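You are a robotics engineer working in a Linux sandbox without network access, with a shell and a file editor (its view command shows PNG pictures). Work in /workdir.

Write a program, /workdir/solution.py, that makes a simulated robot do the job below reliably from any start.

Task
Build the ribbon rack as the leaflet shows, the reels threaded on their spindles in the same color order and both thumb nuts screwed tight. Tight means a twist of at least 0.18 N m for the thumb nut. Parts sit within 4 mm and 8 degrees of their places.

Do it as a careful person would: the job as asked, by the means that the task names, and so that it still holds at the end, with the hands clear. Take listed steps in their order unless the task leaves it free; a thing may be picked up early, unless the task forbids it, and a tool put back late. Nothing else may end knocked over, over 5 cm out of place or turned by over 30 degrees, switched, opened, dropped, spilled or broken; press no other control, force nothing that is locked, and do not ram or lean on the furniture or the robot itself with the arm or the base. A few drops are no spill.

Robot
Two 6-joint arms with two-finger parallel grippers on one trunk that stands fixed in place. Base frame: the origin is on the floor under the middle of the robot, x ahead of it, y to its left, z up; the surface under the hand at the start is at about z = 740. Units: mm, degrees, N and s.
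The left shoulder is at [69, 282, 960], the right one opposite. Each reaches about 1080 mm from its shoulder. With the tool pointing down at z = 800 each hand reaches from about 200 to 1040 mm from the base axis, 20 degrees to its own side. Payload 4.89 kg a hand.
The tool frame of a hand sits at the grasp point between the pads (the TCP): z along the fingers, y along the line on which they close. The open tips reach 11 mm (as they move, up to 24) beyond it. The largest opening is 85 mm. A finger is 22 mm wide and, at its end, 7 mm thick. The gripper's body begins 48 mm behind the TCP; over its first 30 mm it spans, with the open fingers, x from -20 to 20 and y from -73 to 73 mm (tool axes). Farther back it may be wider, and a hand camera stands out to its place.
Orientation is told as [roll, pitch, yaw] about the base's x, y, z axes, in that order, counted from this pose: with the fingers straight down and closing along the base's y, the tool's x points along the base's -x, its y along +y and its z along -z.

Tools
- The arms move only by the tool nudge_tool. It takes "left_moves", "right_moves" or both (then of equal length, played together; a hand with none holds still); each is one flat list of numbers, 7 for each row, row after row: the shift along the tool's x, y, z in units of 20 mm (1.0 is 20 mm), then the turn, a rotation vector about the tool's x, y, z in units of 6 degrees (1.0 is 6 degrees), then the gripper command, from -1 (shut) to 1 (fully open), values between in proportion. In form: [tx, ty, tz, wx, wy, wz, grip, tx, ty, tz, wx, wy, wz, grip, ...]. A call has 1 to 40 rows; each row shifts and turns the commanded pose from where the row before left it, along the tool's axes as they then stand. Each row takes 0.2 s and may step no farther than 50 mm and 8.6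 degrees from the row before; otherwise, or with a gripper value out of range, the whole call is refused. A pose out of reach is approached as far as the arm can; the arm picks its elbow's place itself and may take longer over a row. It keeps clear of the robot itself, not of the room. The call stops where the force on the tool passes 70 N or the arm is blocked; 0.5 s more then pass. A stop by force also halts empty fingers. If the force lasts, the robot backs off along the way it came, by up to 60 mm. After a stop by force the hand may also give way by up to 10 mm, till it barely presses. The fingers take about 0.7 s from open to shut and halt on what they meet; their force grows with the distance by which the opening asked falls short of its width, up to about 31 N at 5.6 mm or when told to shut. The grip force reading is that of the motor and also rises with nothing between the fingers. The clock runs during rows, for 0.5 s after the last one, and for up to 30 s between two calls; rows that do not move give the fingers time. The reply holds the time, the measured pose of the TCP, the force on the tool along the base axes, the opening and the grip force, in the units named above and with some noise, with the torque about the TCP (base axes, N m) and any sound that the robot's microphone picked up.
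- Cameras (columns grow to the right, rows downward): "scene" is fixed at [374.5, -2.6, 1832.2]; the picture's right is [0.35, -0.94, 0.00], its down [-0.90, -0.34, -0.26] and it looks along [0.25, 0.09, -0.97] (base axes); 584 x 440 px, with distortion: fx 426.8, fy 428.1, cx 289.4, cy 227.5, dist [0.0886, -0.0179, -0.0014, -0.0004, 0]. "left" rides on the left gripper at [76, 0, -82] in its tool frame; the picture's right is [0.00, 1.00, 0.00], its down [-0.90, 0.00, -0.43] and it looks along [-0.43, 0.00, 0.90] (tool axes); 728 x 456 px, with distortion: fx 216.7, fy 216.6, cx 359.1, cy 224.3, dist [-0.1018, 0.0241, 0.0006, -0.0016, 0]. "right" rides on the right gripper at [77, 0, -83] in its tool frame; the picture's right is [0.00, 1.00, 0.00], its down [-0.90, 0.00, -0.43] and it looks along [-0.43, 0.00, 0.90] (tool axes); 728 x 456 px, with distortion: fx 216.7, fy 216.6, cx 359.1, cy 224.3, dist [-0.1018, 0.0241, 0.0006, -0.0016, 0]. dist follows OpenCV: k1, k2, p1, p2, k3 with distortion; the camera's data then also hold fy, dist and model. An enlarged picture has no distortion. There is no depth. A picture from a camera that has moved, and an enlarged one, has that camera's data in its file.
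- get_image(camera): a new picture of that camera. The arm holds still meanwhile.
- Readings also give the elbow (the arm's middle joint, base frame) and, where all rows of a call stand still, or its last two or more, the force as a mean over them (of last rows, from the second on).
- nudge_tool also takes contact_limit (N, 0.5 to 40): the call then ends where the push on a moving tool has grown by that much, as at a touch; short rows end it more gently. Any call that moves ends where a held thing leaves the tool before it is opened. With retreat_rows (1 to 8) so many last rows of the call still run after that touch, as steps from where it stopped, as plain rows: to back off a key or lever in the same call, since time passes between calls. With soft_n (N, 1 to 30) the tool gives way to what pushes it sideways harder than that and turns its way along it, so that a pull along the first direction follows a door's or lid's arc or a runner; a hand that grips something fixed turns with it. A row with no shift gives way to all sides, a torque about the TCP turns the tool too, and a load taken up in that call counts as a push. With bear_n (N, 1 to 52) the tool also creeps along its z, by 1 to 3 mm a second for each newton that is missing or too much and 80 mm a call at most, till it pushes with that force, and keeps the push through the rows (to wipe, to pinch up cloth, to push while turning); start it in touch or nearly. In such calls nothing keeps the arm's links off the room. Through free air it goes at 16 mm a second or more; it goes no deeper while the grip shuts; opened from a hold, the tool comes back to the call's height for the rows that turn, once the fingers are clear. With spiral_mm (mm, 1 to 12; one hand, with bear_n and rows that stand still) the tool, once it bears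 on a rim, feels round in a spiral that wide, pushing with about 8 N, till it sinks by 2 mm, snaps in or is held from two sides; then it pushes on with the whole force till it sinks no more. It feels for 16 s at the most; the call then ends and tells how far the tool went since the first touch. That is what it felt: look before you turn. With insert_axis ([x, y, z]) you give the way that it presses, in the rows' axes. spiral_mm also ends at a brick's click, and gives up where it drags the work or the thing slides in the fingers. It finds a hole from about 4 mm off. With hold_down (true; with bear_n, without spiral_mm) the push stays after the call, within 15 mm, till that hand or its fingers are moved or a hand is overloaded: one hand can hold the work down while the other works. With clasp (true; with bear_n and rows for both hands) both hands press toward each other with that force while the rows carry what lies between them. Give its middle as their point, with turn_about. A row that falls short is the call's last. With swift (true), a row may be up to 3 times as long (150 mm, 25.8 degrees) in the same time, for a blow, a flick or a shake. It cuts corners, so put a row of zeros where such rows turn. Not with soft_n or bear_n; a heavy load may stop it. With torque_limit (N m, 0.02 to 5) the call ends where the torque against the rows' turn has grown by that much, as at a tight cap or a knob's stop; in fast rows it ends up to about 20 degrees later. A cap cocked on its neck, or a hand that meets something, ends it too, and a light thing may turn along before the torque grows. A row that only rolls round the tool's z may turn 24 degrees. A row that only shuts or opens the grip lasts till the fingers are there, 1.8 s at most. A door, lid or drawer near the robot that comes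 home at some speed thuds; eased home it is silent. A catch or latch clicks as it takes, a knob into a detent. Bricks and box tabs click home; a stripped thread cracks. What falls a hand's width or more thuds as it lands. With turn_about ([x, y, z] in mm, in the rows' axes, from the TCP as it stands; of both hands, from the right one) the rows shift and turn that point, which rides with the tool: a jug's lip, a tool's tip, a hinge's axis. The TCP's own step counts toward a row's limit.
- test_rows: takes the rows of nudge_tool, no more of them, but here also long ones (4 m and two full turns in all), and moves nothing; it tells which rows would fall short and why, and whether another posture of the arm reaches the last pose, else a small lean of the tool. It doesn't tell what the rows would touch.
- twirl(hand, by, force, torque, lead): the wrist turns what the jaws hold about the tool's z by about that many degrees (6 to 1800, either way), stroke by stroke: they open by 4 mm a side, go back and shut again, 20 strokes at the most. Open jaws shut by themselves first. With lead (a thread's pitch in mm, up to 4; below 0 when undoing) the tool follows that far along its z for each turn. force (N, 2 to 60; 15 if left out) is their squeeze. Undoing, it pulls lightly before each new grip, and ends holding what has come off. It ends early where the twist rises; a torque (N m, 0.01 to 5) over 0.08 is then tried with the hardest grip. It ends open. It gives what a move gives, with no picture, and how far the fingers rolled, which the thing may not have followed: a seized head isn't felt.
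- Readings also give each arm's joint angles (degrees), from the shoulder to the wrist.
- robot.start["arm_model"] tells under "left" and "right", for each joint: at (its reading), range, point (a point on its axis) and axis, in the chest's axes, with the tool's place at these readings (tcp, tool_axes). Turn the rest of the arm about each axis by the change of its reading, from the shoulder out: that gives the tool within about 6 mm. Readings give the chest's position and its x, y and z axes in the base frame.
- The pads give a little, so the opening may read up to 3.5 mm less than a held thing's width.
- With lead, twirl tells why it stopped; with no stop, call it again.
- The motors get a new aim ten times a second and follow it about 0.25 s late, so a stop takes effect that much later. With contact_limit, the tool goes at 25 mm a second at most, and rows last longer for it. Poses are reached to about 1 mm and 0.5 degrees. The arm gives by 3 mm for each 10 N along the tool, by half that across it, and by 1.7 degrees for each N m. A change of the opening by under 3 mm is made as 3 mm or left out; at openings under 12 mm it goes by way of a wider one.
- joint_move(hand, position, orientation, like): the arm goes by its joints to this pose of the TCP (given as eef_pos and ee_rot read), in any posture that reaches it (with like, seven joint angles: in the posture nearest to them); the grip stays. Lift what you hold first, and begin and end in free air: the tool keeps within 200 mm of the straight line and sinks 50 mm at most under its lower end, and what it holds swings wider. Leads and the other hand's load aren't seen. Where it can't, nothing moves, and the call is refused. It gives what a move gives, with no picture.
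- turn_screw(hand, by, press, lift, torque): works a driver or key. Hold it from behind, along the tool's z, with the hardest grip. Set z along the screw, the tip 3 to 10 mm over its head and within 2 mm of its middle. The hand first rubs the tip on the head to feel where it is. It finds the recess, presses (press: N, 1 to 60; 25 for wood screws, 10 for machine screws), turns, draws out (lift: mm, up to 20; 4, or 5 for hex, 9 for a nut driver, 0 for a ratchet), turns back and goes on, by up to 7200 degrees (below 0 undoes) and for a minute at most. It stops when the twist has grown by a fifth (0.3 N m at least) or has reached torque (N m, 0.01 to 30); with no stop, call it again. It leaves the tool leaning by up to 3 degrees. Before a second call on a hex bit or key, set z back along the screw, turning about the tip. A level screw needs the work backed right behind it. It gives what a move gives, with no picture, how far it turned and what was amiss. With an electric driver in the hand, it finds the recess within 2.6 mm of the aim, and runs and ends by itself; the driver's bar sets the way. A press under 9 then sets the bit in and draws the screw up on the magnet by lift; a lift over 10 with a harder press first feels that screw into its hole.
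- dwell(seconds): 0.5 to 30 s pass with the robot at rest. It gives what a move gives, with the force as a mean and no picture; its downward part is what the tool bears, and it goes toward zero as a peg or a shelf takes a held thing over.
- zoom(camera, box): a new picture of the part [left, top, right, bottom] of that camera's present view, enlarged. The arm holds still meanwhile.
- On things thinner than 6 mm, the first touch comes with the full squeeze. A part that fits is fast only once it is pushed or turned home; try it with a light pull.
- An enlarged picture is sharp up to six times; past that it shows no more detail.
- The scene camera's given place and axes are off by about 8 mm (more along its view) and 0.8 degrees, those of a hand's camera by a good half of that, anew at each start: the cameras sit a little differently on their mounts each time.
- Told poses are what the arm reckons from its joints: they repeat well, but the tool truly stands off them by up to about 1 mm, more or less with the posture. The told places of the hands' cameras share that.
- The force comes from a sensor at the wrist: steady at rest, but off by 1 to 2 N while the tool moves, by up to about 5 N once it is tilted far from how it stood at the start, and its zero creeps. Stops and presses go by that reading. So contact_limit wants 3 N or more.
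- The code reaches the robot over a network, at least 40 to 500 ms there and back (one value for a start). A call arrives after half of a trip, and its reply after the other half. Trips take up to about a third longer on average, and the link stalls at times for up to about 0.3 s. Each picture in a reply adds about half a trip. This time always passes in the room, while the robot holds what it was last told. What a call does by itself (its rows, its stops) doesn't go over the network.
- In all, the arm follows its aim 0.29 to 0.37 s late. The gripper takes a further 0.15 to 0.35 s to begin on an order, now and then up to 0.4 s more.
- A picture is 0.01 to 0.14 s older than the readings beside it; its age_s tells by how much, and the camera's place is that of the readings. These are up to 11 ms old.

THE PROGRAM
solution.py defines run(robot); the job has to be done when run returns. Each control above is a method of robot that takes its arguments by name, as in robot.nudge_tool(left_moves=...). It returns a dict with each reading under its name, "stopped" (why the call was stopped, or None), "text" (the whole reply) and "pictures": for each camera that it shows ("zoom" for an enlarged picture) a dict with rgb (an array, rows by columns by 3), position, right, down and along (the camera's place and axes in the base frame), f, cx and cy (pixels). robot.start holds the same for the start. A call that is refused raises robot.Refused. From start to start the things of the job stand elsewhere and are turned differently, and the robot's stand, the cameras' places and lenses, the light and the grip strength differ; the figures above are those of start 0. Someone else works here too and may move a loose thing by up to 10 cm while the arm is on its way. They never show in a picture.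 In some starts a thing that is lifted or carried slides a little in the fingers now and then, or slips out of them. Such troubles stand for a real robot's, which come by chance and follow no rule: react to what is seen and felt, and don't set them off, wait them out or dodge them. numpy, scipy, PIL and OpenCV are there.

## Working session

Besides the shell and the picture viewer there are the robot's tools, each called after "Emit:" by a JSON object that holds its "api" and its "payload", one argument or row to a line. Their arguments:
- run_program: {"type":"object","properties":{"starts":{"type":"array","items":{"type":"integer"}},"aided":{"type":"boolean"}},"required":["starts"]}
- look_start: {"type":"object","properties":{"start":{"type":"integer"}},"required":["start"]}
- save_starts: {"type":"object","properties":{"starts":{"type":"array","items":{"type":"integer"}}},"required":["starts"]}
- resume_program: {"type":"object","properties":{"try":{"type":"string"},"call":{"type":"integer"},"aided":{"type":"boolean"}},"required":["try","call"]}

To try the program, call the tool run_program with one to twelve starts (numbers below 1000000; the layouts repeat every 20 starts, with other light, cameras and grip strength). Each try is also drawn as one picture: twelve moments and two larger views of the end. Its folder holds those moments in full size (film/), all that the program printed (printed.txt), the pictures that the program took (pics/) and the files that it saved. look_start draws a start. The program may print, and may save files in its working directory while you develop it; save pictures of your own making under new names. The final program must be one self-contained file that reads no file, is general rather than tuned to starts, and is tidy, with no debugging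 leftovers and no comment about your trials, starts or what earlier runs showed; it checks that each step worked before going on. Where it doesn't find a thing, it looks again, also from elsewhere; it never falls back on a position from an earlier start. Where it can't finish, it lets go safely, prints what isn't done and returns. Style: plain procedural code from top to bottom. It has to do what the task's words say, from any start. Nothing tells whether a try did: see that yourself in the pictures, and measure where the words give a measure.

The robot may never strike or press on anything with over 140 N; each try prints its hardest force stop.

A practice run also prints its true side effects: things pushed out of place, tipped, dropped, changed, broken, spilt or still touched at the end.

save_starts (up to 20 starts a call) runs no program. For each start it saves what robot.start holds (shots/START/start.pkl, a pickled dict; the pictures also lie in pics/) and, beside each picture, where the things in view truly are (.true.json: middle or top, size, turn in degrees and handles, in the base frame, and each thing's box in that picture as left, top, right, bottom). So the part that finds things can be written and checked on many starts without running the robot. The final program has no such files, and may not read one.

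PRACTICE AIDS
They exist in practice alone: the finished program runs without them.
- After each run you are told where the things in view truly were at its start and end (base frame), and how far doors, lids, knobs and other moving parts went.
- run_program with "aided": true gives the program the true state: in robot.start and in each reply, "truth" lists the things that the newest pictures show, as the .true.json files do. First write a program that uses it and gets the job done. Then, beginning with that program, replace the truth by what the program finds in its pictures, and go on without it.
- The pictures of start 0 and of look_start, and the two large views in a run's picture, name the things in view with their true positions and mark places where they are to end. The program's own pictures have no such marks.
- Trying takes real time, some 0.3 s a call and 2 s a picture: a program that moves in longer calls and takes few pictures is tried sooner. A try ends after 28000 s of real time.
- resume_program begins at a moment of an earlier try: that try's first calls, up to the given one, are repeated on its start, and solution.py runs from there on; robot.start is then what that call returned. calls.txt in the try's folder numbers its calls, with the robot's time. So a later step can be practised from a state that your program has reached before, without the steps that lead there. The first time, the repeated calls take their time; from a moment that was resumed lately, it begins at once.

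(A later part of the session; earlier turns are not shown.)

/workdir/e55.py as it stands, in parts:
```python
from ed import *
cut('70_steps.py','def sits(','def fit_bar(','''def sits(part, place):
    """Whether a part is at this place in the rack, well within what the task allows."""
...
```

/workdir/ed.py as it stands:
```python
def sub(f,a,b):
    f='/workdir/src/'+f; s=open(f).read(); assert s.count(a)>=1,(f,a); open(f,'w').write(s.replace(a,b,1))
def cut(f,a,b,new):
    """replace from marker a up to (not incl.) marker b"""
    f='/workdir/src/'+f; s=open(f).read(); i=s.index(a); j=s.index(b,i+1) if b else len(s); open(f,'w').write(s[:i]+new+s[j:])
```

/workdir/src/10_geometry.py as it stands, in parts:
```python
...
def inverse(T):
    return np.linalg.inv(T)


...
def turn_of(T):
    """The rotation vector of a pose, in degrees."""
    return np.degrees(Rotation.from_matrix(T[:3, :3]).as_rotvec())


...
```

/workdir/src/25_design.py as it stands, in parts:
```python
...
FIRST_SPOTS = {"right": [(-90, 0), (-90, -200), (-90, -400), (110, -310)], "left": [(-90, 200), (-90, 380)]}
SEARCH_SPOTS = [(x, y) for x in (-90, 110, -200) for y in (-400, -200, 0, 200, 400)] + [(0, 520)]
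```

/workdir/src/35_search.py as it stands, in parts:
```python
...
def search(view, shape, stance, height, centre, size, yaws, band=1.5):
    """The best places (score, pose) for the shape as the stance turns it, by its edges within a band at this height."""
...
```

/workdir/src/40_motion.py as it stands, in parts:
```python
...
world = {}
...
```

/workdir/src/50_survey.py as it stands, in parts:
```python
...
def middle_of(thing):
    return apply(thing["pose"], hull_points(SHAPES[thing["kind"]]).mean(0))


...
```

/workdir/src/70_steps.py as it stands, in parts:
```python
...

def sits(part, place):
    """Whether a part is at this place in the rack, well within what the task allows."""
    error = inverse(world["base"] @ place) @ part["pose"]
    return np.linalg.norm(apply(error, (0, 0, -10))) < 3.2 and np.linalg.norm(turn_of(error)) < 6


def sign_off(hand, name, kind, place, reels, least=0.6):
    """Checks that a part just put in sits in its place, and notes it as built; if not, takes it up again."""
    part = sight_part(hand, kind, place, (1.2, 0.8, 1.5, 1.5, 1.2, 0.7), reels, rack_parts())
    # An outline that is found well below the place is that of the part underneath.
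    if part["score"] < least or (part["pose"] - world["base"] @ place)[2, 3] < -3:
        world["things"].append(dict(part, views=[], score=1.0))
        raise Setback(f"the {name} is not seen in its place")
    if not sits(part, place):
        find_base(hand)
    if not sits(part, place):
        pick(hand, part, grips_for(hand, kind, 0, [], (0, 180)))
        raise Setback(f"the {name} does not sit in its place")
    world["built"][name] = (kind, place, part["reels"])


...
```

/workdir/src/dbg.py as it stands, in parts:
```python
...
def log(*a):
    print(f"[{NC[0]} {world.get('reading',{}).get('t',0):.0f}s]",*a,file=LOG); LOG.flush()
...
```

```bash
cd /workdir && cat > e56.py <<'E'
from ed import *
cut('70_steps.py','def sits(','def sign_off(','''def sits(part, place):
    """Whether a part is at this place in the rack, well within what the task allows."""
    seat = world["base"] @ place
    return (np.linalg.norm(middle_of(part) - middle_of(dict(part, pose=seat))) < 3.2
            and np.linalg.norm(turn_of(inverse(seat) @ part["pose"])) < 6)


''')
E
python3 e56.py; cat src/30_vision.py src/35_search.py; sed -n 1,58p src/20_shapes.py
```

```text
# ---------------------------------------------------------------- fitting shapes to pictures

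# The brightness from which a picture's colours and edges are lost in glare.
WASHED_OUT = 222


def project(view, points):
    """Pixels of base-frame points."""
    p = apply(inverse(view["pose"]), points)
    xy = p[..., :2] / np.maximum(p[..., 2:], 1.0)
    x, y = np.clip(xy[..., 0], -3, 3), np.clip(xy[..., 1], -3, 3)
    k1, k2, p1, p2 = view["dist"][:4]
    r2 = x * x + y * y
    radial = 1 + k1 * r2 + k2 * r2 * r2
    u = x * radial + 2 * p1 * x * y + p2 * (r2 + 2 * x * x)
    v = y * radial + p1 * (r2 + 2 * y * y) + 2 * p2 * x * y
    return np.stack([view["cx"] + view["f"] * u, view["cy"] + view["fy"] * v], -1)


def in_picture(view, pixels, margin):
    height, width = view["image"].shape[:2]
    return np.all((pixels >= margin) & (pixels < np.array([width, height]) - 1 - margin), axis=-1)


def sample(view, pixels):
    """Colours at an array (rows, columns, 2) of pixels."""
    return cv2.remap(view["image"], pixels.astype(np.float32), None, cv2.INTER_LINEAR,
                     borderMode=cv2.BORDER_REPLICATE)


def hidden(shape, points, eye, grow):
    """Which of the points the shape, grown by so much, hides from the eye (all in the shape's frame)."""
    ray = eye - points
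    ray[np.abs(ray) < 1e-6] = 1e-6
    result = np.zeros(len(points), bool)
    for low, high in shape["boxes"]:
        a, b = (low - grow - points) / ray, (high + grow - points) / ray
        result |= np.maximum(np.minimum(a, b).max(1), 0) < np.minimum(np.maximum(a, b).min(1), 1)
    for axis, centre, radius, half in shape["rods"]:
        across = np.arange(3) != axis
        p, d = (points - centre)[:, across], ray[:, across]
        dd, pd = (d * d).sum(1), (p * d).sum(1)
        root = np.sqrt(np.maximum(pd * pd - dd * ((p * p).sum(1) - (radius + grow) ** 2), 0))
        a, b = [(centre[axis] + s * (half + grow) - points[:, axis]) / ray[:, axis] for s in (-1, 1)]
        enter = np.max([(-pd - root) / dd, np.minimum(a, b), np.zeros(len(p))], axis=0)
        leave = np.min([(-pd + root) / dd, np.maximum(a, b), np.ones(len(p))], axis=0)
        result |= enter < leave
    return result


def outline(shape, eye, spacing):
    """Points and directions along the edges that the shape shows to the eye, in the shape's frame."""
    lines = list(shape["lines"])
    for a, b, radius in shape["wires"]:
        along = unit(b - a)
        toward = eye - a - along * (along @ (eye - a))
        cosine = radius / max(np.linalg.norm(toward), 1.05 * radius)
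        for side in (-1, 1):
            flank = radius * (cosine * unit(toward) + side * np.sqrt(1 - cosine ** 2) * np.cross(along, unit(toward)))
            lines.append((a + flank, b + flank))
    points, directions = [], []
    for a, b in lines:
        count = max(2, int(3 * np.linalg.norm(b - a) ** 0.6 / spacing))
        points.append(a + np.outer((np.arange(count) + 1) / (count + 1), b - a))
        directions.append(np.tile(unit(b - a), (count, 1)))
    for axis, centre, radius in shape["rings"]:
        angle = np.linspace(0, 2 * np.pi, max(16, int(2 * np.pi * radius / spacing)), endpoint=False)
        u, v = np.eye(3)[(axis + 1) % 3], np.eye(3)[(axis + 2) % 3]
        points.append(centre + radius * (np.outer(np.cos(angle), u) + np.outer(np.sin(angle), v)))
        directions.append(np.outer(-np.sin(angle), u) + np.outer(np.cos(angle), v))
    points, directions = np.vstack(points), np.vstack(directions)
    seen = ~hidden(shape, points, eye, -0.15)
    return points[seen], directions[seen]


def behind(view, points, blockers, grow):
    """Which base-frame points the camera's own gripper or the blockers (shape, pose) hide."""
    result = np.zeros(len(points), bool)
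    for shape, pose in list(blockers) + view["blockers"]:
        back = inverse(pose)
        result |= hidden(shape, apply(back, points), apply(back, view["pose"][:3, 3]), grow)
    return result


def find_edges(view, shape, pose, reach, blockers=()):
    """For points on the shape's outline, the strongest picture edges within reach (mm) across it."""
    eye = apply(inverse(pose), view["pose"][:3, 3])
    points, directions = outline(shape, eye, shape["spacing"])
    pixels = project(view, apply(pose, points))
    tangent = project(view, apply(pose, points + 0.1 * directions)) - pixels
    scale = view["f"] / np.maximum(apply(inverse(view["pose"]) @ pose, points)[:, 2], 1.0)
    usable = in_picture(view, pixels, 3) & (np.linalg.norm(tangent, axis=1) > 0.025 * scale) & (scale < 40)
    usable &= ~behind(view, apply(pose, points), blockers, 0.8)
    if not usable.any():
        return None
    points, pixels, tangent, scale = points[usable], pixels[usable], unit(tangent[usable]), scale[usable]
    normal = tangent[:, ::-1] * [1, -1]
    span = np.ceil(reach * np.median(scale)) + 2
    steps = np.arange(-span, span + 0.1, 0.5)
    across = pixels[:, None] + steps[:, None] * normal[:, None]
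    profile = sum(sample(view, across + k * tangent[:, None]) for k in (-1.2, 0, 1.2)) / 3
    slope = np.linalg.norm(profile[:, 2:] - profile[:, :-2], axis=2)
    slope /= 0.4 + profile[:, 1:-1].max(2) / 160
    before, middle, after = slope[:, :-2], slope[:, 1:-1], slope[:, 2:]
    peak = np.where((middle > before) & (middle >= after) & (middle > 3.5), middle, 0)
    offset = steps[2:-2] + 0.25 * (after - before) / np.maximum(2 * middle - before - after, 1e-6)
    best = np.argsort(-peak, axis=1)[:, :4]
    peak, offset = np.take_along_axis(peak, best, 1), np.take_along_axis(offset, best, 1)
    offset[peak <= 0.2 * peak[:, :1]] = 1e4
    return {"points": points, "pixels": pixels, "normal": normal, "offset": offset, "scale": scale,
            "washed out": profile[:, np.abs(steps) <= 1].min(axis=(1, 2)) > WASHED_OUT}


def edge_errors(edges, view, pose):
    """How far (mm) each outline point lies from each of its picture edges."""
    moved = ((project(view, apply(pose, edges["points"])) - edges["pixels"]) * edges["normal"]).sum(1)
    return (moved[:, None] - edges["offset"]) / edges["scale"][:, None]


def nearest(errors):
    return np.take_along_axis(errors, np.abs(errors).argmin(1)[:, None], 1)[:, 0]


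def solve(arrange, spread, reach, blockers=()):
    """Finds the numbers q for which shapes fit their views best; arrange(q) lists (view, shape, pose).

    spread tells how far from zero each number is expected. Returns q and, for each entry of the list,
    which of its outline points lie on picture edges; several views may disagree a little."""
    q = np.zeros(len(spread))
    finest = 0.75 if len({id(view) for view, _, _ in arrange(q)}) > 1 else 0.5
    for stage in (reach, max(reach / 2, 2 * finest), 2 * finest):
        scene = arrange(q)
        found = [find_edges(view, shape, pose, stage,
                            [*blockers, *(other[1:] for other in scene if other[0] is view and other[2] is not pose)])
                 for view, shape, pose in scene]
        if sum(len(edges["points"]) for edges in found if edges) < 20:
            return q, [np.zeros(1)] * len(scene)

        def errors_at(numbers):
            return np.vstack([edge_errors(edges, view, pose)
                              for edges, (view, _, pose) in zip(found, arrange(numbers)) if edges])

        errors = errors_at(q)
        slopes = np.stack([(errors_at(q + step) - errors)[:, 0] / 0.01 for step in 0.01 * np.eye(len(q))], 1)
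        step = np.zeros(len(q))
        if stage == reach:
            step = best_jump(errors, slopes, np.array(spread), reach)
        for width in np.geomspace(max(stage / 2, finest), max(stage / 5, finest), 6):
            error = nearest(errors + (slopes @ step)[:, None])
            weight = np.maximum(1 - (error / width) ** 2, 0) ** 2 / width ** 2
            prior = 1 / np.square(spread)
            step -= np.linalg.solve(slopes.T @ (weight[:, None] * slopes) + np.diag(prior),
                                    slopes.T @ (weight * error) + prior * (q + step))
        q = q + step
    return q, [agreement(edges, view, pose, finest) if edges else np.zeros(0)
               for edges, (view, _, pose) in zip(found, arrange(q))]


def agreement(edges, view, pose, tolerance):
    """For each outline point, 1 if it lies on a picture edge, else 0; part of 1 where glare hides any edge."""
    on_edge = np.abs(nearest(edge_errors(edges, view, pose))) < np.maximum(tolerance, 0.8 / edges["scale"])
    return np.maximum(on_edge, 0.7 * edges["washed out"])


def best_jump(errors, slopes, spread, reach):
    """A coarse search for the step that brings the most outline points onto picture edges."""
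    random = np.random.default_rng(0)
    pick = random.permutation(len(errors))[:200]
    errors, slopes = errors[pick], slopes[pick]
    size = np.minimum(spread, 0.5 * reach / np.maximum(np.abs(slopes).max(0), 1e-6))
    best = np.zeros((1, len(spread)))
    for narrow in (1.0, 0.5, 0.25):
        trials = np.vstack([best, np.repeat(best, 400 // len(best), 0)])
        trials[len(best):] += narrow * size * random.normal(size=trials[len(best):].shape)
        miss = np.abs(errors + (trials @ slopes.T)[:, :, None]).min(2)
        score = np.exp(-(miss / (0.25 * reach * narrow)) ** 2).mean(1) - 0.003 * ((trials / spread) ** 2).sum(1)
        best = trials[np.argsort(-score)[:8]]
    return best[0]


def fit(views, shape, pose, spread, reach=4.0, blockers=()):
    """Refines a pose; spread: how unsure its shifts (mm) and turns (degrees) are, along the shape's axes.

    Returns the pose and the share of the outline that fits."""
    free = np.flatnonzero(spread * shape["free"])

    def moved(q):
        six = np.zeros(6)
        six[free] = q
        return pose @ frame(six[:3], six[3:])

    q, hits = solve(lambda q: [(view, shape, moved(q)) for view in views], np.array(spread, float)[free],
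                    reach, blockers)
    return moved(q), np.concatenate(hits).mean()


# ---------------------------------------------------------------- searching a picture for a shape

# The size of a cell in a picture that is laid flat.
GRID = 1.25


def tint(view, colour):
    """How much redder than green, and greener than blue, a colour is than the mat."""
    return -np.diff(np.log(colour + 5) - world["mat colour"][view["hand"]], axis=-1)


def plan_view(view, height, centre, size, brass):
    """The picture laid flat at this height; returns its edges (weaker off brass, if asked) and its corner's place."""
    count = 4 * int(size / GRID / 2)
    corner = np.array([centre[0] - count * GRID / 2, centre[1] - count * GRID / 2, height])
    rows, columns = np.mgrid[:count, :count]
    points = corner + GRID * np.stack([columns, rows, 0 * rows], -1)
    pixels = project(view, points)
    coarse = points[::4, ::4].reshape(-1, 3)
    clear = ~behind(view, coarse, (), 3.0) & (apply(inverse(view["pose"]), coarse)[:, 2] > 20)
    clear = np.kron(clear.reshape(count // 4, -1), np.ones((4, 4))) * in_picture(view, pixels, 2)
    colours = sample(view, pixels)
    if brass:
        clear *= np.clip(5 * cv2.dilate(tint(view, colours)[..., 1], np.ones((5, 5))) - 1.6, 0.55, 1)
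    flat = np.log(colours + 25)
    slope = cv2.Sobel(flat, -1, 1, 0, scale=1 / 8) + 1j * cv2.Sobel(flat, -1, 0, 1, scale=1 / 8)
    doubled = (slope ** 2).sum(2)
    edges = doubled / (np.abs(doubled) + 0.035 ** 2) * clear
    return [part.astype(np.float32) for part in (edges.real, edges.imag)], corner


def search(view, shape, stance, height, centre, size, yaws, band=1.5):
    """The best places (score, pose) for the shape as the stance turns it, by its edges within a band at this height."""
    edges, corner = plan_view(view, height, centre, size, shape is SHAPES["hoop"])
    eye = view["pose"][:3, 3] - (*centre[:2], height) if band > 2 else np.array([0.01, 0.02, 3000])
    scores = []
    for yaw in yaws:
        pose = spin(z=yaw) @ stance
        points, directions = outline(shape, apply(inverse(pose), eye), 1.0)
        points, ahead = apply(pose, points), apply(pose, points + directions)
        near = np.abs(points[:, 2]) < band
        points, ahead = ((eye + (p - eye) * eye[2] / (eye[2] - p[:, 2:])) @ [1, 1j, 0]
                         for p in (points[near], ahead[near]))
        level = np.abs(ahead - points) > 0.5
        cells, directions = np.rint(points[level] / GRID), (ahead - points)[level]
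        half = int(np.abs(cells).max()) + 1
        stencil = np.zeros((2 * half + 1, 2 * half + 1), complex)
        np.add.at(stencil, (cells.imag.astype(int) + half, cells.real.astype(int) + half),
                  -(directions / np.abs(directions)) ** 2 / len(cells))
        scores.append(sum(cv2.filter2D(field, -1, part.astype(np.float32), borderType=cv2.BORDER_CONSTANT)
                          for field, part in zip(edges, (stencil.real, stencil.imag))))
    best, which = np.max(scores, 0), np.argmax(scores, 0)
    rows, columns = np.nonzero((best == cv2.dilate(best, np.ones((17, 17)))) & (best > 0.25))
    order = np.argsort(-best[rows, columns])[:80]
    return [(best[r, c], frame(corner + GRID * np.array([c, r, 0]), (0, 0, yaws[which[r, c]])) @ stance)
            for r, c in zip(rows[order], columns[order])]


def colour_at(view, pose, points):
    """The median colour at these points of a thing, or None if they are out of sight."""
    points = apply(pose, points)
    pixels = project(view, points)
    seen = in_picture(view, pixels, 1) & ~behind(view, points, (), 1.0)
    return np.median(sample(view, pixels[seen][None])[0], 0) if seen.any() else None


def circle(radius, z=0.0):
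    angle = np.linspace(0, 2 * np.pi, 36, endpoint=False)
    return np.stack([radius * np.cos(angle), radius * np.sin(angle), z + 0 * angle], 1)


# ---------------------------------------------------------------- the shapes of the kit's parts

def make_shape(boxes=(), rods=(), lines=(), rings=(), wires=(), spacing=2.0, round_about=None):
    """Solids (boxes: two corners; rods: axis, centre, radius, half length) and the edges that show on them
    (lines: two ends; rings: axis, centre, radius; wires, which show their flanks: two ends, radius)."""
    rods = [(axis, np.array(centre, float), radius, half) for axis, centre, radius, half in rods]
    flanked = [(centre - half * np.eye(3)[axis], centre + half * np.eye(3)[axis], radius)
               for axis, centre, radius, half in rods]
    return {"boxes": [(np.minimum(a, b).astype(float), np.maximum(a, b).astype(float)) for a, b in boxes],
            "rods": rods, "wires": flanked + list(wires),
            "lines": [(np.array(a, float), np.array(b, float)) for a, b in lines],
            "rings": [(axis, np.array(centre, float), radius) for axis, centre, radius in rings],
            "spacing": spacing, "free": np.array([True] * 3 + [axis != round_about for axis in range(3)])}


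def rectangle(x0, x1, y0, y1, z):
    corners = [(x0, y0, z), (x1, y0, z), (x1, y1, z), (x0, y1, z)]
    return list(zip(corners, corners[1:] + corners[:1]))


def uprights(x0, x1, y0, y1, z0, z1):
    return [((x, y, z0), (x, y, z1)) for x in (x0, x1) for y in (y0, y1)]


def gripper_shape(gap):
    """The gripper at this opening, in its tool frame."""
    half, tip = gap / 2, tip_depth(gap)
    boxes = [((-20, -40, -80), (20, 40, -48)), ((-40, -45, -240), (40, 45, -78))]
    for s in (-1, 1):
        boxes += [((-11, s * half, tip - 38), (11, s * (half + 7.5), tip - 1)),
                  ((-13, s * (half + 3), tip - 48), (13, s * (half + 16), tip - 22)),
                  ((-14, s * (half + 3), tip - 62), (14, s * (half + 30), tip - 38))]
        for k in np.linspace(0, 1, 4):
            y, z = 13 + k * (half - 5), -50 + k * (tip + 3)
            boxes.append(((-19.5, s * (y - 4), z - 10), (19.5, s * (y + 7), z + 7)))
    return make_shape(boxes)


def gripper_points(gap):
    """Points throughout the gripper and its camera."""
    camera = ((55, -24, -115), (102, 24, -68))
    points = [(x, s * (gap / 2 + y), tip_depth(gap)) for x in (-5, 0, 5) for y in (0, 7.5) for s in (-1, 1)]
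    for box in gripper_shape(gap)["boxes"] + [camera]:
        points += product(*(np.linspace(low, high, min(int((high - low) / 8) + 2, 6)) for low, high in zip(*box)))
    return np.array(points)


def tip_depth(gap):
    """How far the fingertips reach beyond the TCP at this opening."""
    return -32.6 + np.sqrt(57.2 ** 2 - (gap / 2 - 5.4) ** 2)


def side_shape():
    """A slotted side, chamfered at its slots; the origin is on its top, under the stud."""
    boxes = [((-57.8, -7.9, -72), (57.8, 7.9, -24))]
    lines = rectangle(-57.8, 57.8, -7.9, 7.9, -72) + uprights(-57.8, 57.8, -7.9, 7.9, -72, 0)
```

```bash
cd /workdir && sed -i 's/for x in (-90, 110, -200) for y in/for x in (-90, -200, 110) for y in/' src/25_design.py && python3 - <<'E'
import glob,re
for d in sorted(glob.glob('runs/0[234]*')):
    try: L=open(d+'/log.txt').read().split('\n')
    except: continue
    if any('FORCED' in l for l in L): continue
    pk={}
    for i,l in enumerate(L):
        m=re.match(r'\[(\d+) (\d+)s\] pick (\w+) (\S+?)@(\S+)',l)
        if m: pk[m.group(3)]=(int(m.group(1)),int(m.group(2)),m.group(5))
        m=re.match(r'\[(\d+) (\d+)s\] SETBACK the (\w+) slipped out of the (\w+)',l)
        if m and m.group(4) in pk:
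            p=pk[m.group(4)]; pos=re.search(r'\} (\[.*?\])',L[i-1])
            print(d[5:],m.group(3),'calls',int(m.group(1))-p[0],'s',int(m.group(2))-p[1],p[2],'->',pos and pos.group(1))
E
```

```text
031_start44 side calls 2 s 5 625,114,820 -> [637.5, -34.3, 944.8]
031_start44 reel calls 3 s 5 557,-412,770 -> [534.6, -243.8, 907.4]
039_start227 keeper calls 1 s 1 648,228,763 -> [647.3, 229.0, 872.5]
040_start247 keeper calls 2 s 7 567,348,764 -> [621.4, 254.6, 936.8]
043_start221 keeper calls 1 s 3 672,230,764 -> [697.0, 119.1, 939.3]
043_start265 nut calls 33 s 64 589,-212,761 -> [586.8, -213.8, 807.2]
045_start264 reel calls 3 s 4 556,-411,770 -> [541.1, -283.1, 903.0]
045_start269 side calls 1 s 2 675,204,820 -> [677.3, 187.8, 935.5]
045_start269 reel calls 2 s 2 746,-372,770 -> [743.6, -361.5, 878.0]
046_start280 keeper calls 1 s 3 732,343,765 -> [755.5, 229.7, 940.5]
046_start281 side calls 1 s 3 718,108,820 -> None
046_start285 nut calls 1 s 1 742,223,762 -> [742.0, 223.1, 908.6]
```

```bash
cd /workdir && cat src/[0-8]*.py src/90_run.py > /tmp/final.py && wc /tmp/final.py && awk 'length>120{print FILENAME": "FNR": "length}' /tmp/final.py; python3 - <<'E'
import ast,re,collections
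s=open('/tmp/final.py').read(); t=ast.parse(s)
names=collections.Counter(n.id for n in ast.walk(t) if isinstance(n,ast.Name) and isinstance(n.ctx,ast.Load))
for n in t.body:
    if isinstance(n,ast.FunctionDef):
        if not names[n.name]: print('unused',n.name)
        loads={x.id for x in ast.walk(n) if isinstance(x,ast.Name) and isinstance(x.ctx,ast.Load)}
        stores={x.id for x in ast.walk(n) if isinstance(x,ast.Name) and isinstance(x.ctx,ast.Store)}|{a.arg for a in n.args.args}
        u=stores-loads-{'_'}
        if u: print('unused vars',n.name,u)
        sh=stores&{f.name for f in t.body if isinstance(f,ast.FunctionDef)}
        if sh: print('shadows',n.name,sh)
    elif isinstance(n,ast.Assign):
        for x in ast.walk(n.targets[0]):
            if isinstance(x,ast.Name) and not names[x.id]: print('unused const',x.id)
print(collections.Counter(re.findall(r'world\["([a-z ]+)"\]',s)))
print([n.name for n in t.body if isinstance(n,ast.FunctionDef) and not ast.get_docstring(n)])
E
grep -n "#" /tmp/final.py | grep -v "^[0-9]*:# ---" | cut -c1-170
```

```text
 1848 12042 90487 /tmp/final.py
shadows best_jump {'pick'}
unused vars calibrate {'b'}
shadows shows_face {'facing'}
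unused vars find_base {'attempt', 'b'}
shadows measure_held {'play'}
unused run
Counter({'held': 36, 'aim': 31, 'mat': 31, 'base': 27, 'things': 12, 'opening': 10, 'shoulder': 6, 'built': 6, 'way out': 6, 'started': 6, 'reading': 4, 'mount': 4, 'correction': 4, 'tried': 4, 'offered': 4, 'lens': 3, 'holders': 3, 'mat colour': 2, 'robot': 2, 'fence': 2, 'fallen': 2, 'blocked': 2, 'mounts': 1})
['shift', 'spin', 'inverse', 'apply', 'yaw_of', 'unit', 'distance', 'rectangle', 'uprights', 'in_picture', 'nearest', 'circle', 'read_pose', 'read_gap', 'stretch', 'wrist_roll', 'travel', 'set_opening', 'begin', 'over_base', 'overlap', 'on_rim', 'middle_of', 'forget', 'fingertips', 'ways_of', 'fit_side', 'fit_keeper', 'fit_hoop', 'run']
195:# The leaflet: the colours on each spindle from left to right.
198:# Each ribbon's red, green and blue as shares of its reel's white.
203:# Places in the base's frame, and in a side's frame.
211:# The turn from a spindle's frame to that of a reel before its -x end.
214:# The turns after which a long part and a round one look the same.
218:# How a part is gripped, by the turn about its x that the hand comes from (0: from its top):
219:# its width, the opening that goes round it, and where the fingertips go.
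227:# Where else along a long part the fingers can hold it.
231:# How a part may rest, the usual way first: its attitude, the height over the mat at which its outline is
232:# sought, the band of heights that this outline spans, and the turns to try.
246:# How unsure the shifts and turns of a resting part are, if it is level, if it leans and if it leans steeply.
249:# The holders that the sides, the spindles and the hoop come in, in these parts' frames.
254:# The twist (N m) to which the thumb nuts are screwed down, and how many setbacks in a row end the job.
258:# How far to the right of the base's middle a forearm may go without nearing the wall.
261:# Where to look for parts, from the base's middle: at first with each hand, and then for a part that is missing.
268:# The brightness from which a picture's colours and edges are lost in glare.
464:# The size of a cell in a picture that is laid flat.
657:            # A touch or a push changes the commanded position, but not the commanded attitude.
1568:    # An outline that is found well below the place is that of the part underneath.
1728:    # The nut may creep in the pads as it turns, so the camera tells how far it has sunk.
```

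```bash
cd /workdir; ls src; wc -l src/*.py; cat build.sh; ls runs | tail -20
```

```text
00_head.py
10_geometry.py
20_shapes.py
25_design.py
30_vision.py
35_search.py
40_motion.py
50_survey.py
60_handling.py
70_steps.py
90_run.py
dbg.py
x_gather.py
x_lib.py
    10 src/00_head.py
    59 src/10_geometry.py
   124 src/20_shapes.py
    70 src/25_design.py
   196 src/30_vision.py
    71 src/35_search.py
   232 src/40_motion.py
   441 src/50_survey.py
   245 src/60_handling.py
   338 src/70_steps.py
    62 src/90_run.py
   133 src/dbg.py
    12 src/x_gather.py
    47 src/x_lib.py
  2040 total
#!/bin/bash
# build.sh ["extra python line"]: development build with debug wrappers, e.g. "RESUME=('runs/x',3);STOP=4"
cd /workdir; cat src/[0-8]*.py src/90_run.py src/dbg.py > solution.py; echo "$1" >> solution.py; python3 -m py_compile solution.py
045_start263
045_start264
045_start266
045_start268
045_start269
045_start273
045_start275
045_start279
046_start280
046_start281
046_start282
046_start285
046_start287
046_start290
046_start291
046_start292
046_start294
046_start296
046_start297
046_start298
```

```bash
cd /workdir; cat src/00_head.py src/10_geometry.py src/20_shapes.py src/25_design.py
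```

```text
"""Builds the ribbon rack of the leaflet: sides, two loaded spindles, keeper strips, thumb nuts, guide hoop.

Lengths are in mm, angles in degrees, forces in N; poses are 4x4 matrices in the robot's base frame.
"""
from itertools import product

import cv2
import numpy as np
from scipy.optimize import least_squares, linear_sum_assignment
from scipy.spatial.transform import Rotation


# ---------------------------------------------------------------- geometry

def frame(position=(0, 0, 0), turn=(0, 0, 0)):
    """A 4x4 pose from a position and a rotation vector in degrees."""
    T = np.eye(4)
    T[:3, :3] = cv2.Rodrigues(np.radians(np.array(turn, float)))[0]
    T[:3, 3] = position
    return T


def shift(x=0.0, y=0.0, z=0.0):
    return frame((x, y, z))


def spin(x=0.0, y=0.0, z=0.0):
    return frame(turn=(x, y, z))


def about(point, turn):
    """A turn about this point."""
    return frame(point, turn) @ frame(-np.asarray(point))


def inverse(T):
    return np.linalg.inv(T)


def apply(T, points):
    return np.asarray(points, float) @ T[:3, :3].T + T[:3, 3]


def turn_of(T):
    """The rotation vector of a pose, in degrees."""
    return np.degrees(Rotation.from_matrix(T[:3, :3]).as_rotvec())


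def yaw_of(T):
    return np.degrees(np.arctan2(T[1, 0], T[0, 0]))


def unit(v):
    return v / np.maximum(np.linalg.norm(v, axis=-1, keepdims=True), 1e-9)


def distance(A, B):
    return np.linalg.norm(A[:3, 3] - B[:3, 3])


def turned_onto(a, b):
    """The least rotation that takes direction a to direction b."""
    axis = np.cross(a, b)
    return frame(turn=unit(axis) * np.degrees(np.arctan2(np.linalg.norm(axis), np.dot(a, b))))


def hand_pose(position, yaw=0.0, pitch=0.0):
    """A tool pose that points down; a positive pitch leans its tip toward its camera's side."""
    return frame(position, (0, 0, yaw)) @ spin(y=pitch + 180)


# ---------------------------------------------------------------- the shapes of the kit's parts

def make_shape(boxes=(), rods=(), lines=(), rings=(), wires=(), spacing=2.0, round_about=None):
    """Solids (boxes: two corners; rods: axis, centre, radius, half length) and the edges that show on them
    (lines: two ends; rings: axis, centre, radius; wires, which show their flanks: two ends, radius)."""
    rods = [(axis, np.array(centre, float), radius, half) for axis, centre, radius, half in rods]
    flanked = [(centre - half * np.eye(3)[axis], centre + half * np.eye(3)[axis], radius)
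               for axis, centre, radius, half in rods]
    return {"boxes": [(np.minimum(a, b).astype(float), np.maximum(a, b).astype(float)) for a, b in boxes],
            "rods": rods, "wires": flanked + list(wires),
            "lines": [(np.array(a, float), np.array(b, float)) for a, b in lines],
            "rings": [(axis, np.array(centre, float), radius) for axis, centre, radius in rings],
            "spacing": spacing, "free": np.array([True] * 3 + [axis != round_about for axis in range(3)])}


def rectangle(x0, x1, y0, y1, z):
    corners = [(x0, y0, z), (x1, y0, z), (x1, y1, z), (x0, y1, z)]
    return list(zip(corners, corners[1:] + corners[:1]))


def uprights(x0, x1, y0, y1, z0, z1):
    return [((x, y, z0), (x, y, z1)) for x in (x0, x1) for y in (y0, y1)]


def gripper_shape(gap):
    """The gripper at this opening, in its tool frame."""
    half, tip = gap / 2, tip_depth(gap)
    boxes = [((-20, -40, -80), (20, 40, -48)), ((-40, -45, -240), (40, 45, -78))]
    for s in (-1, 1):
        boxes += [((-11, s * half, tip - 38), (11, s * (half + 7.5), tip - 1)),
                  ((-13, s * (half + 3), tip - 48), (13, s * (half + 16), tip - 22)),
                  ((-14, s * (half + 3), tip - 62), (14, s * (half + 30), tip - 38))]
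        for k in np.linspace(0, 1, 4):
            y, z = 13 + k * (half - 5), -50 + k * (tip + 3)
            boxes.append(((-19.5, s * (y - 4), z - 10), (19.5, s * (y + 7), z + 7)))
    return make_shape(boxes)


def gripper_points(gap):
    """Points throughout the gripper and its camera."""
    camera = ((55, -24, -115), (102, 24, -68))
    points = [(x, s * (gap / 2 + y), tip_depth(gap)) for x in (-5, 0, 5) for y in (0, 7.5) for s in (-1, 1)]
    for box in gripper_shape(gap)["boxes"] + [camera]:
        points += product(*(np.linspace(low, high, min(int((high - low) / 8) + 2, 6)) for low, high in zip(*box)))
    return np.array(points)


def tip_depth(gap):
    """How far the fingertips reach beyond the TCP at this opening."""
    return -32.6 + np.sqrt(57.2 ** 2 - (gap / 2 - 5.4) ** 2)


def side_shape():
    """A slotted side, chamfered at its slots; the origin is on its top, under the stud."""
    boxes = [((-57.8, -7.9, -72), (57.8, 7.9, -24))]
    lines = rectangle(-57.8, 57.8, -7.9, 7.9, -72) + uprights(-57.8, 57.8, -7.9, 7.9, -72, 0)
    for x0, x1 in ((-57.8, -41.3), (-30.6, 30.6), (41.3, 57.8)):
        top0, top1 = x0 + 2 * (x0 > -50), x1 - 2 * (x1 < 50)
        boxes += [((x0, -7.9, -25), (x1, 7.9, -2)), ((top0, -7.9, -3), (top1, 7.9, 0))]
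        lines += rectangle(top0, top1, -7.9, 7.9, 0)
    for x0, x1 in ((-41.3, -30.6), (30.6, 41.3)):
        lines += rectangle(x0, x1, -7.9, 7.9, -2)[1::2] + uprights(x0, x1, -7.9, 7.9, -24, -2)
    return make_shape(boxes, [(2, (0, 0, 9), 2.9, 9)], lines)


def stud_shape():
    """What shows of a side's stud above the keeper strip, in the side's frame."""
    return make_shape(rods=[(2, (0, 0, 13.5), 2.9, 4)], rings=[(2, (0, 0, 18), 2.5)], spacing=0.7, round_about=2)


def keeper_shape():
    """A keeper strip with its two feet; the origin is on its top, in the hole."""
    boxes = [((-57.9, -7.9, -9), (57.9, 7.9, 0))]
    lines = rectangle(-57.9, 57.9, -7.9, 7.9, 0) + rectangle(-57.9, 57.9, -7.9, 7.9, -9)
    lines += uprights(-57.9, 57.9, -7.9, 7.9, -9, 0)
    for x0, x1 in ((-40.5, -31.5), (31.5, 40.5)):
        boxes.append(((x0, -7, -15.5), (x1, 7, -8)))
        lines += rectangle(x0, x1, -7, 7, -15.5) + uprights(x0, x1, -7, 7, -15.5, -9)
    return make_shape(boxes, lines=lines, rings=[(2, (0, 0, 0), 3.6), (2, (0, 0, -9), 3.6)])


def spindle_shape():
    """A spindle along x, with its collar in the middle and its tapered ends."""
    rods = [(0, (0, 0, 0), 4.5, 81), (0, (0, 0, 0), 8.9, 13)]
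    rings = [(0, (s * x, 0, 0), radius) for s in (-1, 1) for x, radius in ((14, 8), (86, 2.4))]
    return make_shape(rods=rods, rings=rings, round_about=0)


def hoop_shape():
    """The guide hoop; the origin is in the middle of its bar, which runs along x."""
    angles = np.radians([0, 30, 60, 90])
    bend = np.stack([40 + 8 * np.sin(angles), 0 * angles, 8 * np.cos(angles) - 8], 1)
    wires = [(a * (s, 1, 1), b * (s, 1, 1), 3) for a, b in zip(bend, bend[1:]) for s in (-1, 1)]
    rods = [(0, (0, 0, 0), 3, 40), (2, (-48, 0, -29), 3, 21), (2, (48, 0, -29), 3, 21)]
    return make_shape(rods=rods, wires=wires, spacing=1.5)


def reel_shape():
    """A reel; the origin is in the middle of one face."""
    rings = [(2, (0, 0, z), radius) for z in (0, -22) for radius in (6, 15, 25, 28)]
    return make_shape(rods=[(2, (0, 0, -11), 27.2, 11)], rings=rings, spacing=3.0, round_about=2)


def nut_shape():
    """A thumb nut; the origin is in the middle of its top, and its boss is underneath."""
    rings = [(2, (0, 0, z), radius) for z, radius in ((0, 3.8), (0, 12.4), (-9.4, 12.8), (-13.8, 7), (-14, 3.8))]
    return make_shape(rods=[(2, (0, 0, -5), 12.7, 4.5), (2, (0, 0, -7), 6.9, 6.8)], rings=rings, spacing=1.2,
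                      round_about=2)


def base_shape():
    """The base; the origin is in the middle of its top, and the hoop's holes lie toward -x."""
    lines = rectangle(-87.5, 87.5, -98, 98, 0)
    for s in (-1, 1):
        lines += rectangle(-45.1, 72.1, s * 60.5, s * 77.5, 0)
    return make_shape([((-87.5, -98, -22), (87.5, 98, 0))], lines=lines,
                      rings=[(2, (-72.5, s * 48, 0), 3.6) for s in (-1, 1)], spacing=2.0)


SHAPES = {"base": base_shape(), "side": side_shape(), "spindle": spindle_shape(), "reel": reel_shape(),
          "keeper": keeper_shape(), "nut": nut_shape(), "hoop": hoop_shape(),
          "stud": stud_shape()}

# The leaflet: the colours on each spindle from left to right.
COLOUR_ORDER = {"back": ("blue", "purple", "pink", "black"), "front": ("red", "orange", "yellow", "green")}

# Each ribbon's red, green and blue as shares of its reel's white.
RIBBONS = {"blue": (0.28, 0.48, 0.88), "purple": (0.51, 0.34, 0.77), "pink": (0.98, 0.64, 0.82),
           "black": (0.22, 0.22, 0.23), "red": (0.82, 0.26, 0.29), "orange": (0.96, 0.58, 0.23),
           "yellow": (0.98, 0.88, 0.29), "green": (0.31, 0.66, 0.39)}

# Places in the base's frame, and in a side's frame.
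SIDE_PLACES = {"left": shift(13.5, 69, 54), "right": shift(13.5, -69, 54)}
SPINDLE_PLACES = {"back": frame((49.5, 0, 34.5), (0, 0, 90)), "front": frame((-22.5, 0, 34.5), (0, 0, 90))}
HOOP_PLACE = frame((-72.5, 0, 32), (0, 0, 90))
KEEPER_PLACE = shift(z=9)
NUT_PLACE = shift(z=23)
RACK_HEIGHT = 58

# The turn from a spindle's frame to that of a reel before its -x end.
OUTWARD = spin(y=-90)

# The turns after which a long part and a round one look the same.
EITHER_WAY = [np.eye(4), spin(z=180)]
ANY_WAY = [spin(z=yaw) for yaw in range(0, 360, 15)]

# How a part is gripped, by the turn about its x that the hand comes from (0: from its top):
# its width, the opening that goes round it, and where the fingertips go.
GRIPS = {"side": {0: (16, 30, (0, 0, -32)), -90: (72, 83, (48, -6, -36))},
         "keeper": {0: (16, 25, (0, 0, -8)), -90: (15.5, 26, (39, -6, -7.7)), 180: (16, 26, (26, 0, -1.5))},
         "hoop": {0: (6, 20, (0, 0, -8)), -90: (6, 20, (31, -2.5, 0))},
         "nut": {0: (26, 35, (0, 0, -9)), -90: (26, 35, (0, -5, -4.7)), 180: (26, 35, (0, 0, -1.5))},
         "reel": {0: (56, 67, (0, 0, -16)), -90: (56, 67, (0, -9, -11))},
         "spindle": {0: (18, 30, (0, 0, -12))}}

# Where else along a long part the fingers can hold it.
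SPARE_SPOTS = {"side": (-48, -20, 20, 48), "keeper": range(-48, 49, 16), "hoop": range(-30, 31, 15),
               "spindle": (-45, -27, 0, 27, 45)}

# How a part may rest, the usual way first: its attitude, the height over the mat at which its outline is
# sought, the band of heights that this outline spans, and the turns to try.
ALL_ROUND, HALF_ROUND, COARSELY = range(0, 360, 4), range(0, 180, 4), range(0, 360, 30)
STANCES = {
    "reel": [(np.eye(4), 22, 1.5, [0]), (shift(y=-11) @ spin(x=90), 28, 30, range(0, 180, 8)),
             (spin(x=28), 32, 20, COARSELY)],
    "nut": [(np.eye(4), 14, 1.5, [0]), (shift(z=-9.4) @ spin(x=180), 9.4, 1.5, [0]),
            (shift(y=-7) @ spin(x=90), 13, 15, range(0, 360, 12)), (spin(x=35), 12, 20, COARSELY)],
    "side": [(np.eye(4), 72, 1.5, HALF_ROUND), (shift(0, -36, -8) @ spin(x=90), 16, 1.5, ALL_ROUND)],
    "spindle": [(np.eye(4), 17, 1.5, range(0, 180, 2)), (np.eye(4), 9, 1.5, range(0, 180, 2))],
    "hoop": [(np.eye(4), 50, 1.5, range(0, 180, 3)), (shift(y=-25) @ spin(x=90), 3, 1.5, ALL_ROUND)],
    "keeper": [(np.eye(4), 15.5, 1.5, HALF_ROUND), (shift(0, -8, -8) @ spin(x=90), 16, 1.5, ALL_ROUND),
               (shift(z=-9) @ spin(x=180), 9, 1.5, HALF_ROUND)],
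}

# How unsure the shifts and turns of a resting part are, if it is level, if it leans and if it leans steeply.
LEVEL, LEANING, STEEP = (3, 3, 0.4, 0.3, 0.3, 2), (3, 3, 4, 6, 5, 2), (6, 6, 9, 20, 20, 6)

# The holders that the sides, the spindles and the hoop come in, in these parts' frames.
HOLDERS = {"side": make_shape([((-42, -15, -72), (42, 15, -59))]),
           "spindle": make_shape([((s * 49, -14, -17), (s * 61, 14, 3)) for s in (-1, 1)]),
           "hoop": make_shape([((-63, -11, -50), (63, 11, -33))])}

# The twist (N m) to which the thumb nuts are screwed down, and how many setbacks in a row end the job.
TIGHTENING = 0.25
PATIENCE = 10

# How far to the right of the base's middle a forearm may go without nearing the wall.
ELBOW_ROOM = 570

# Where to look for parts, from the base's middle: at first with each hand, and then for a part that is missing.
FIRST_SPOTS = {"right": [(-90, 0), (-90, -200), (-90, -400), (110, -310)], "left": [(-90, 200), (-90, 380)]}
SEARCH_SPOTS = [(x, y) for x in (-90, -200, 110) for y in (-400, -200, 0, 200, 400)] + [(0, 520)]
```

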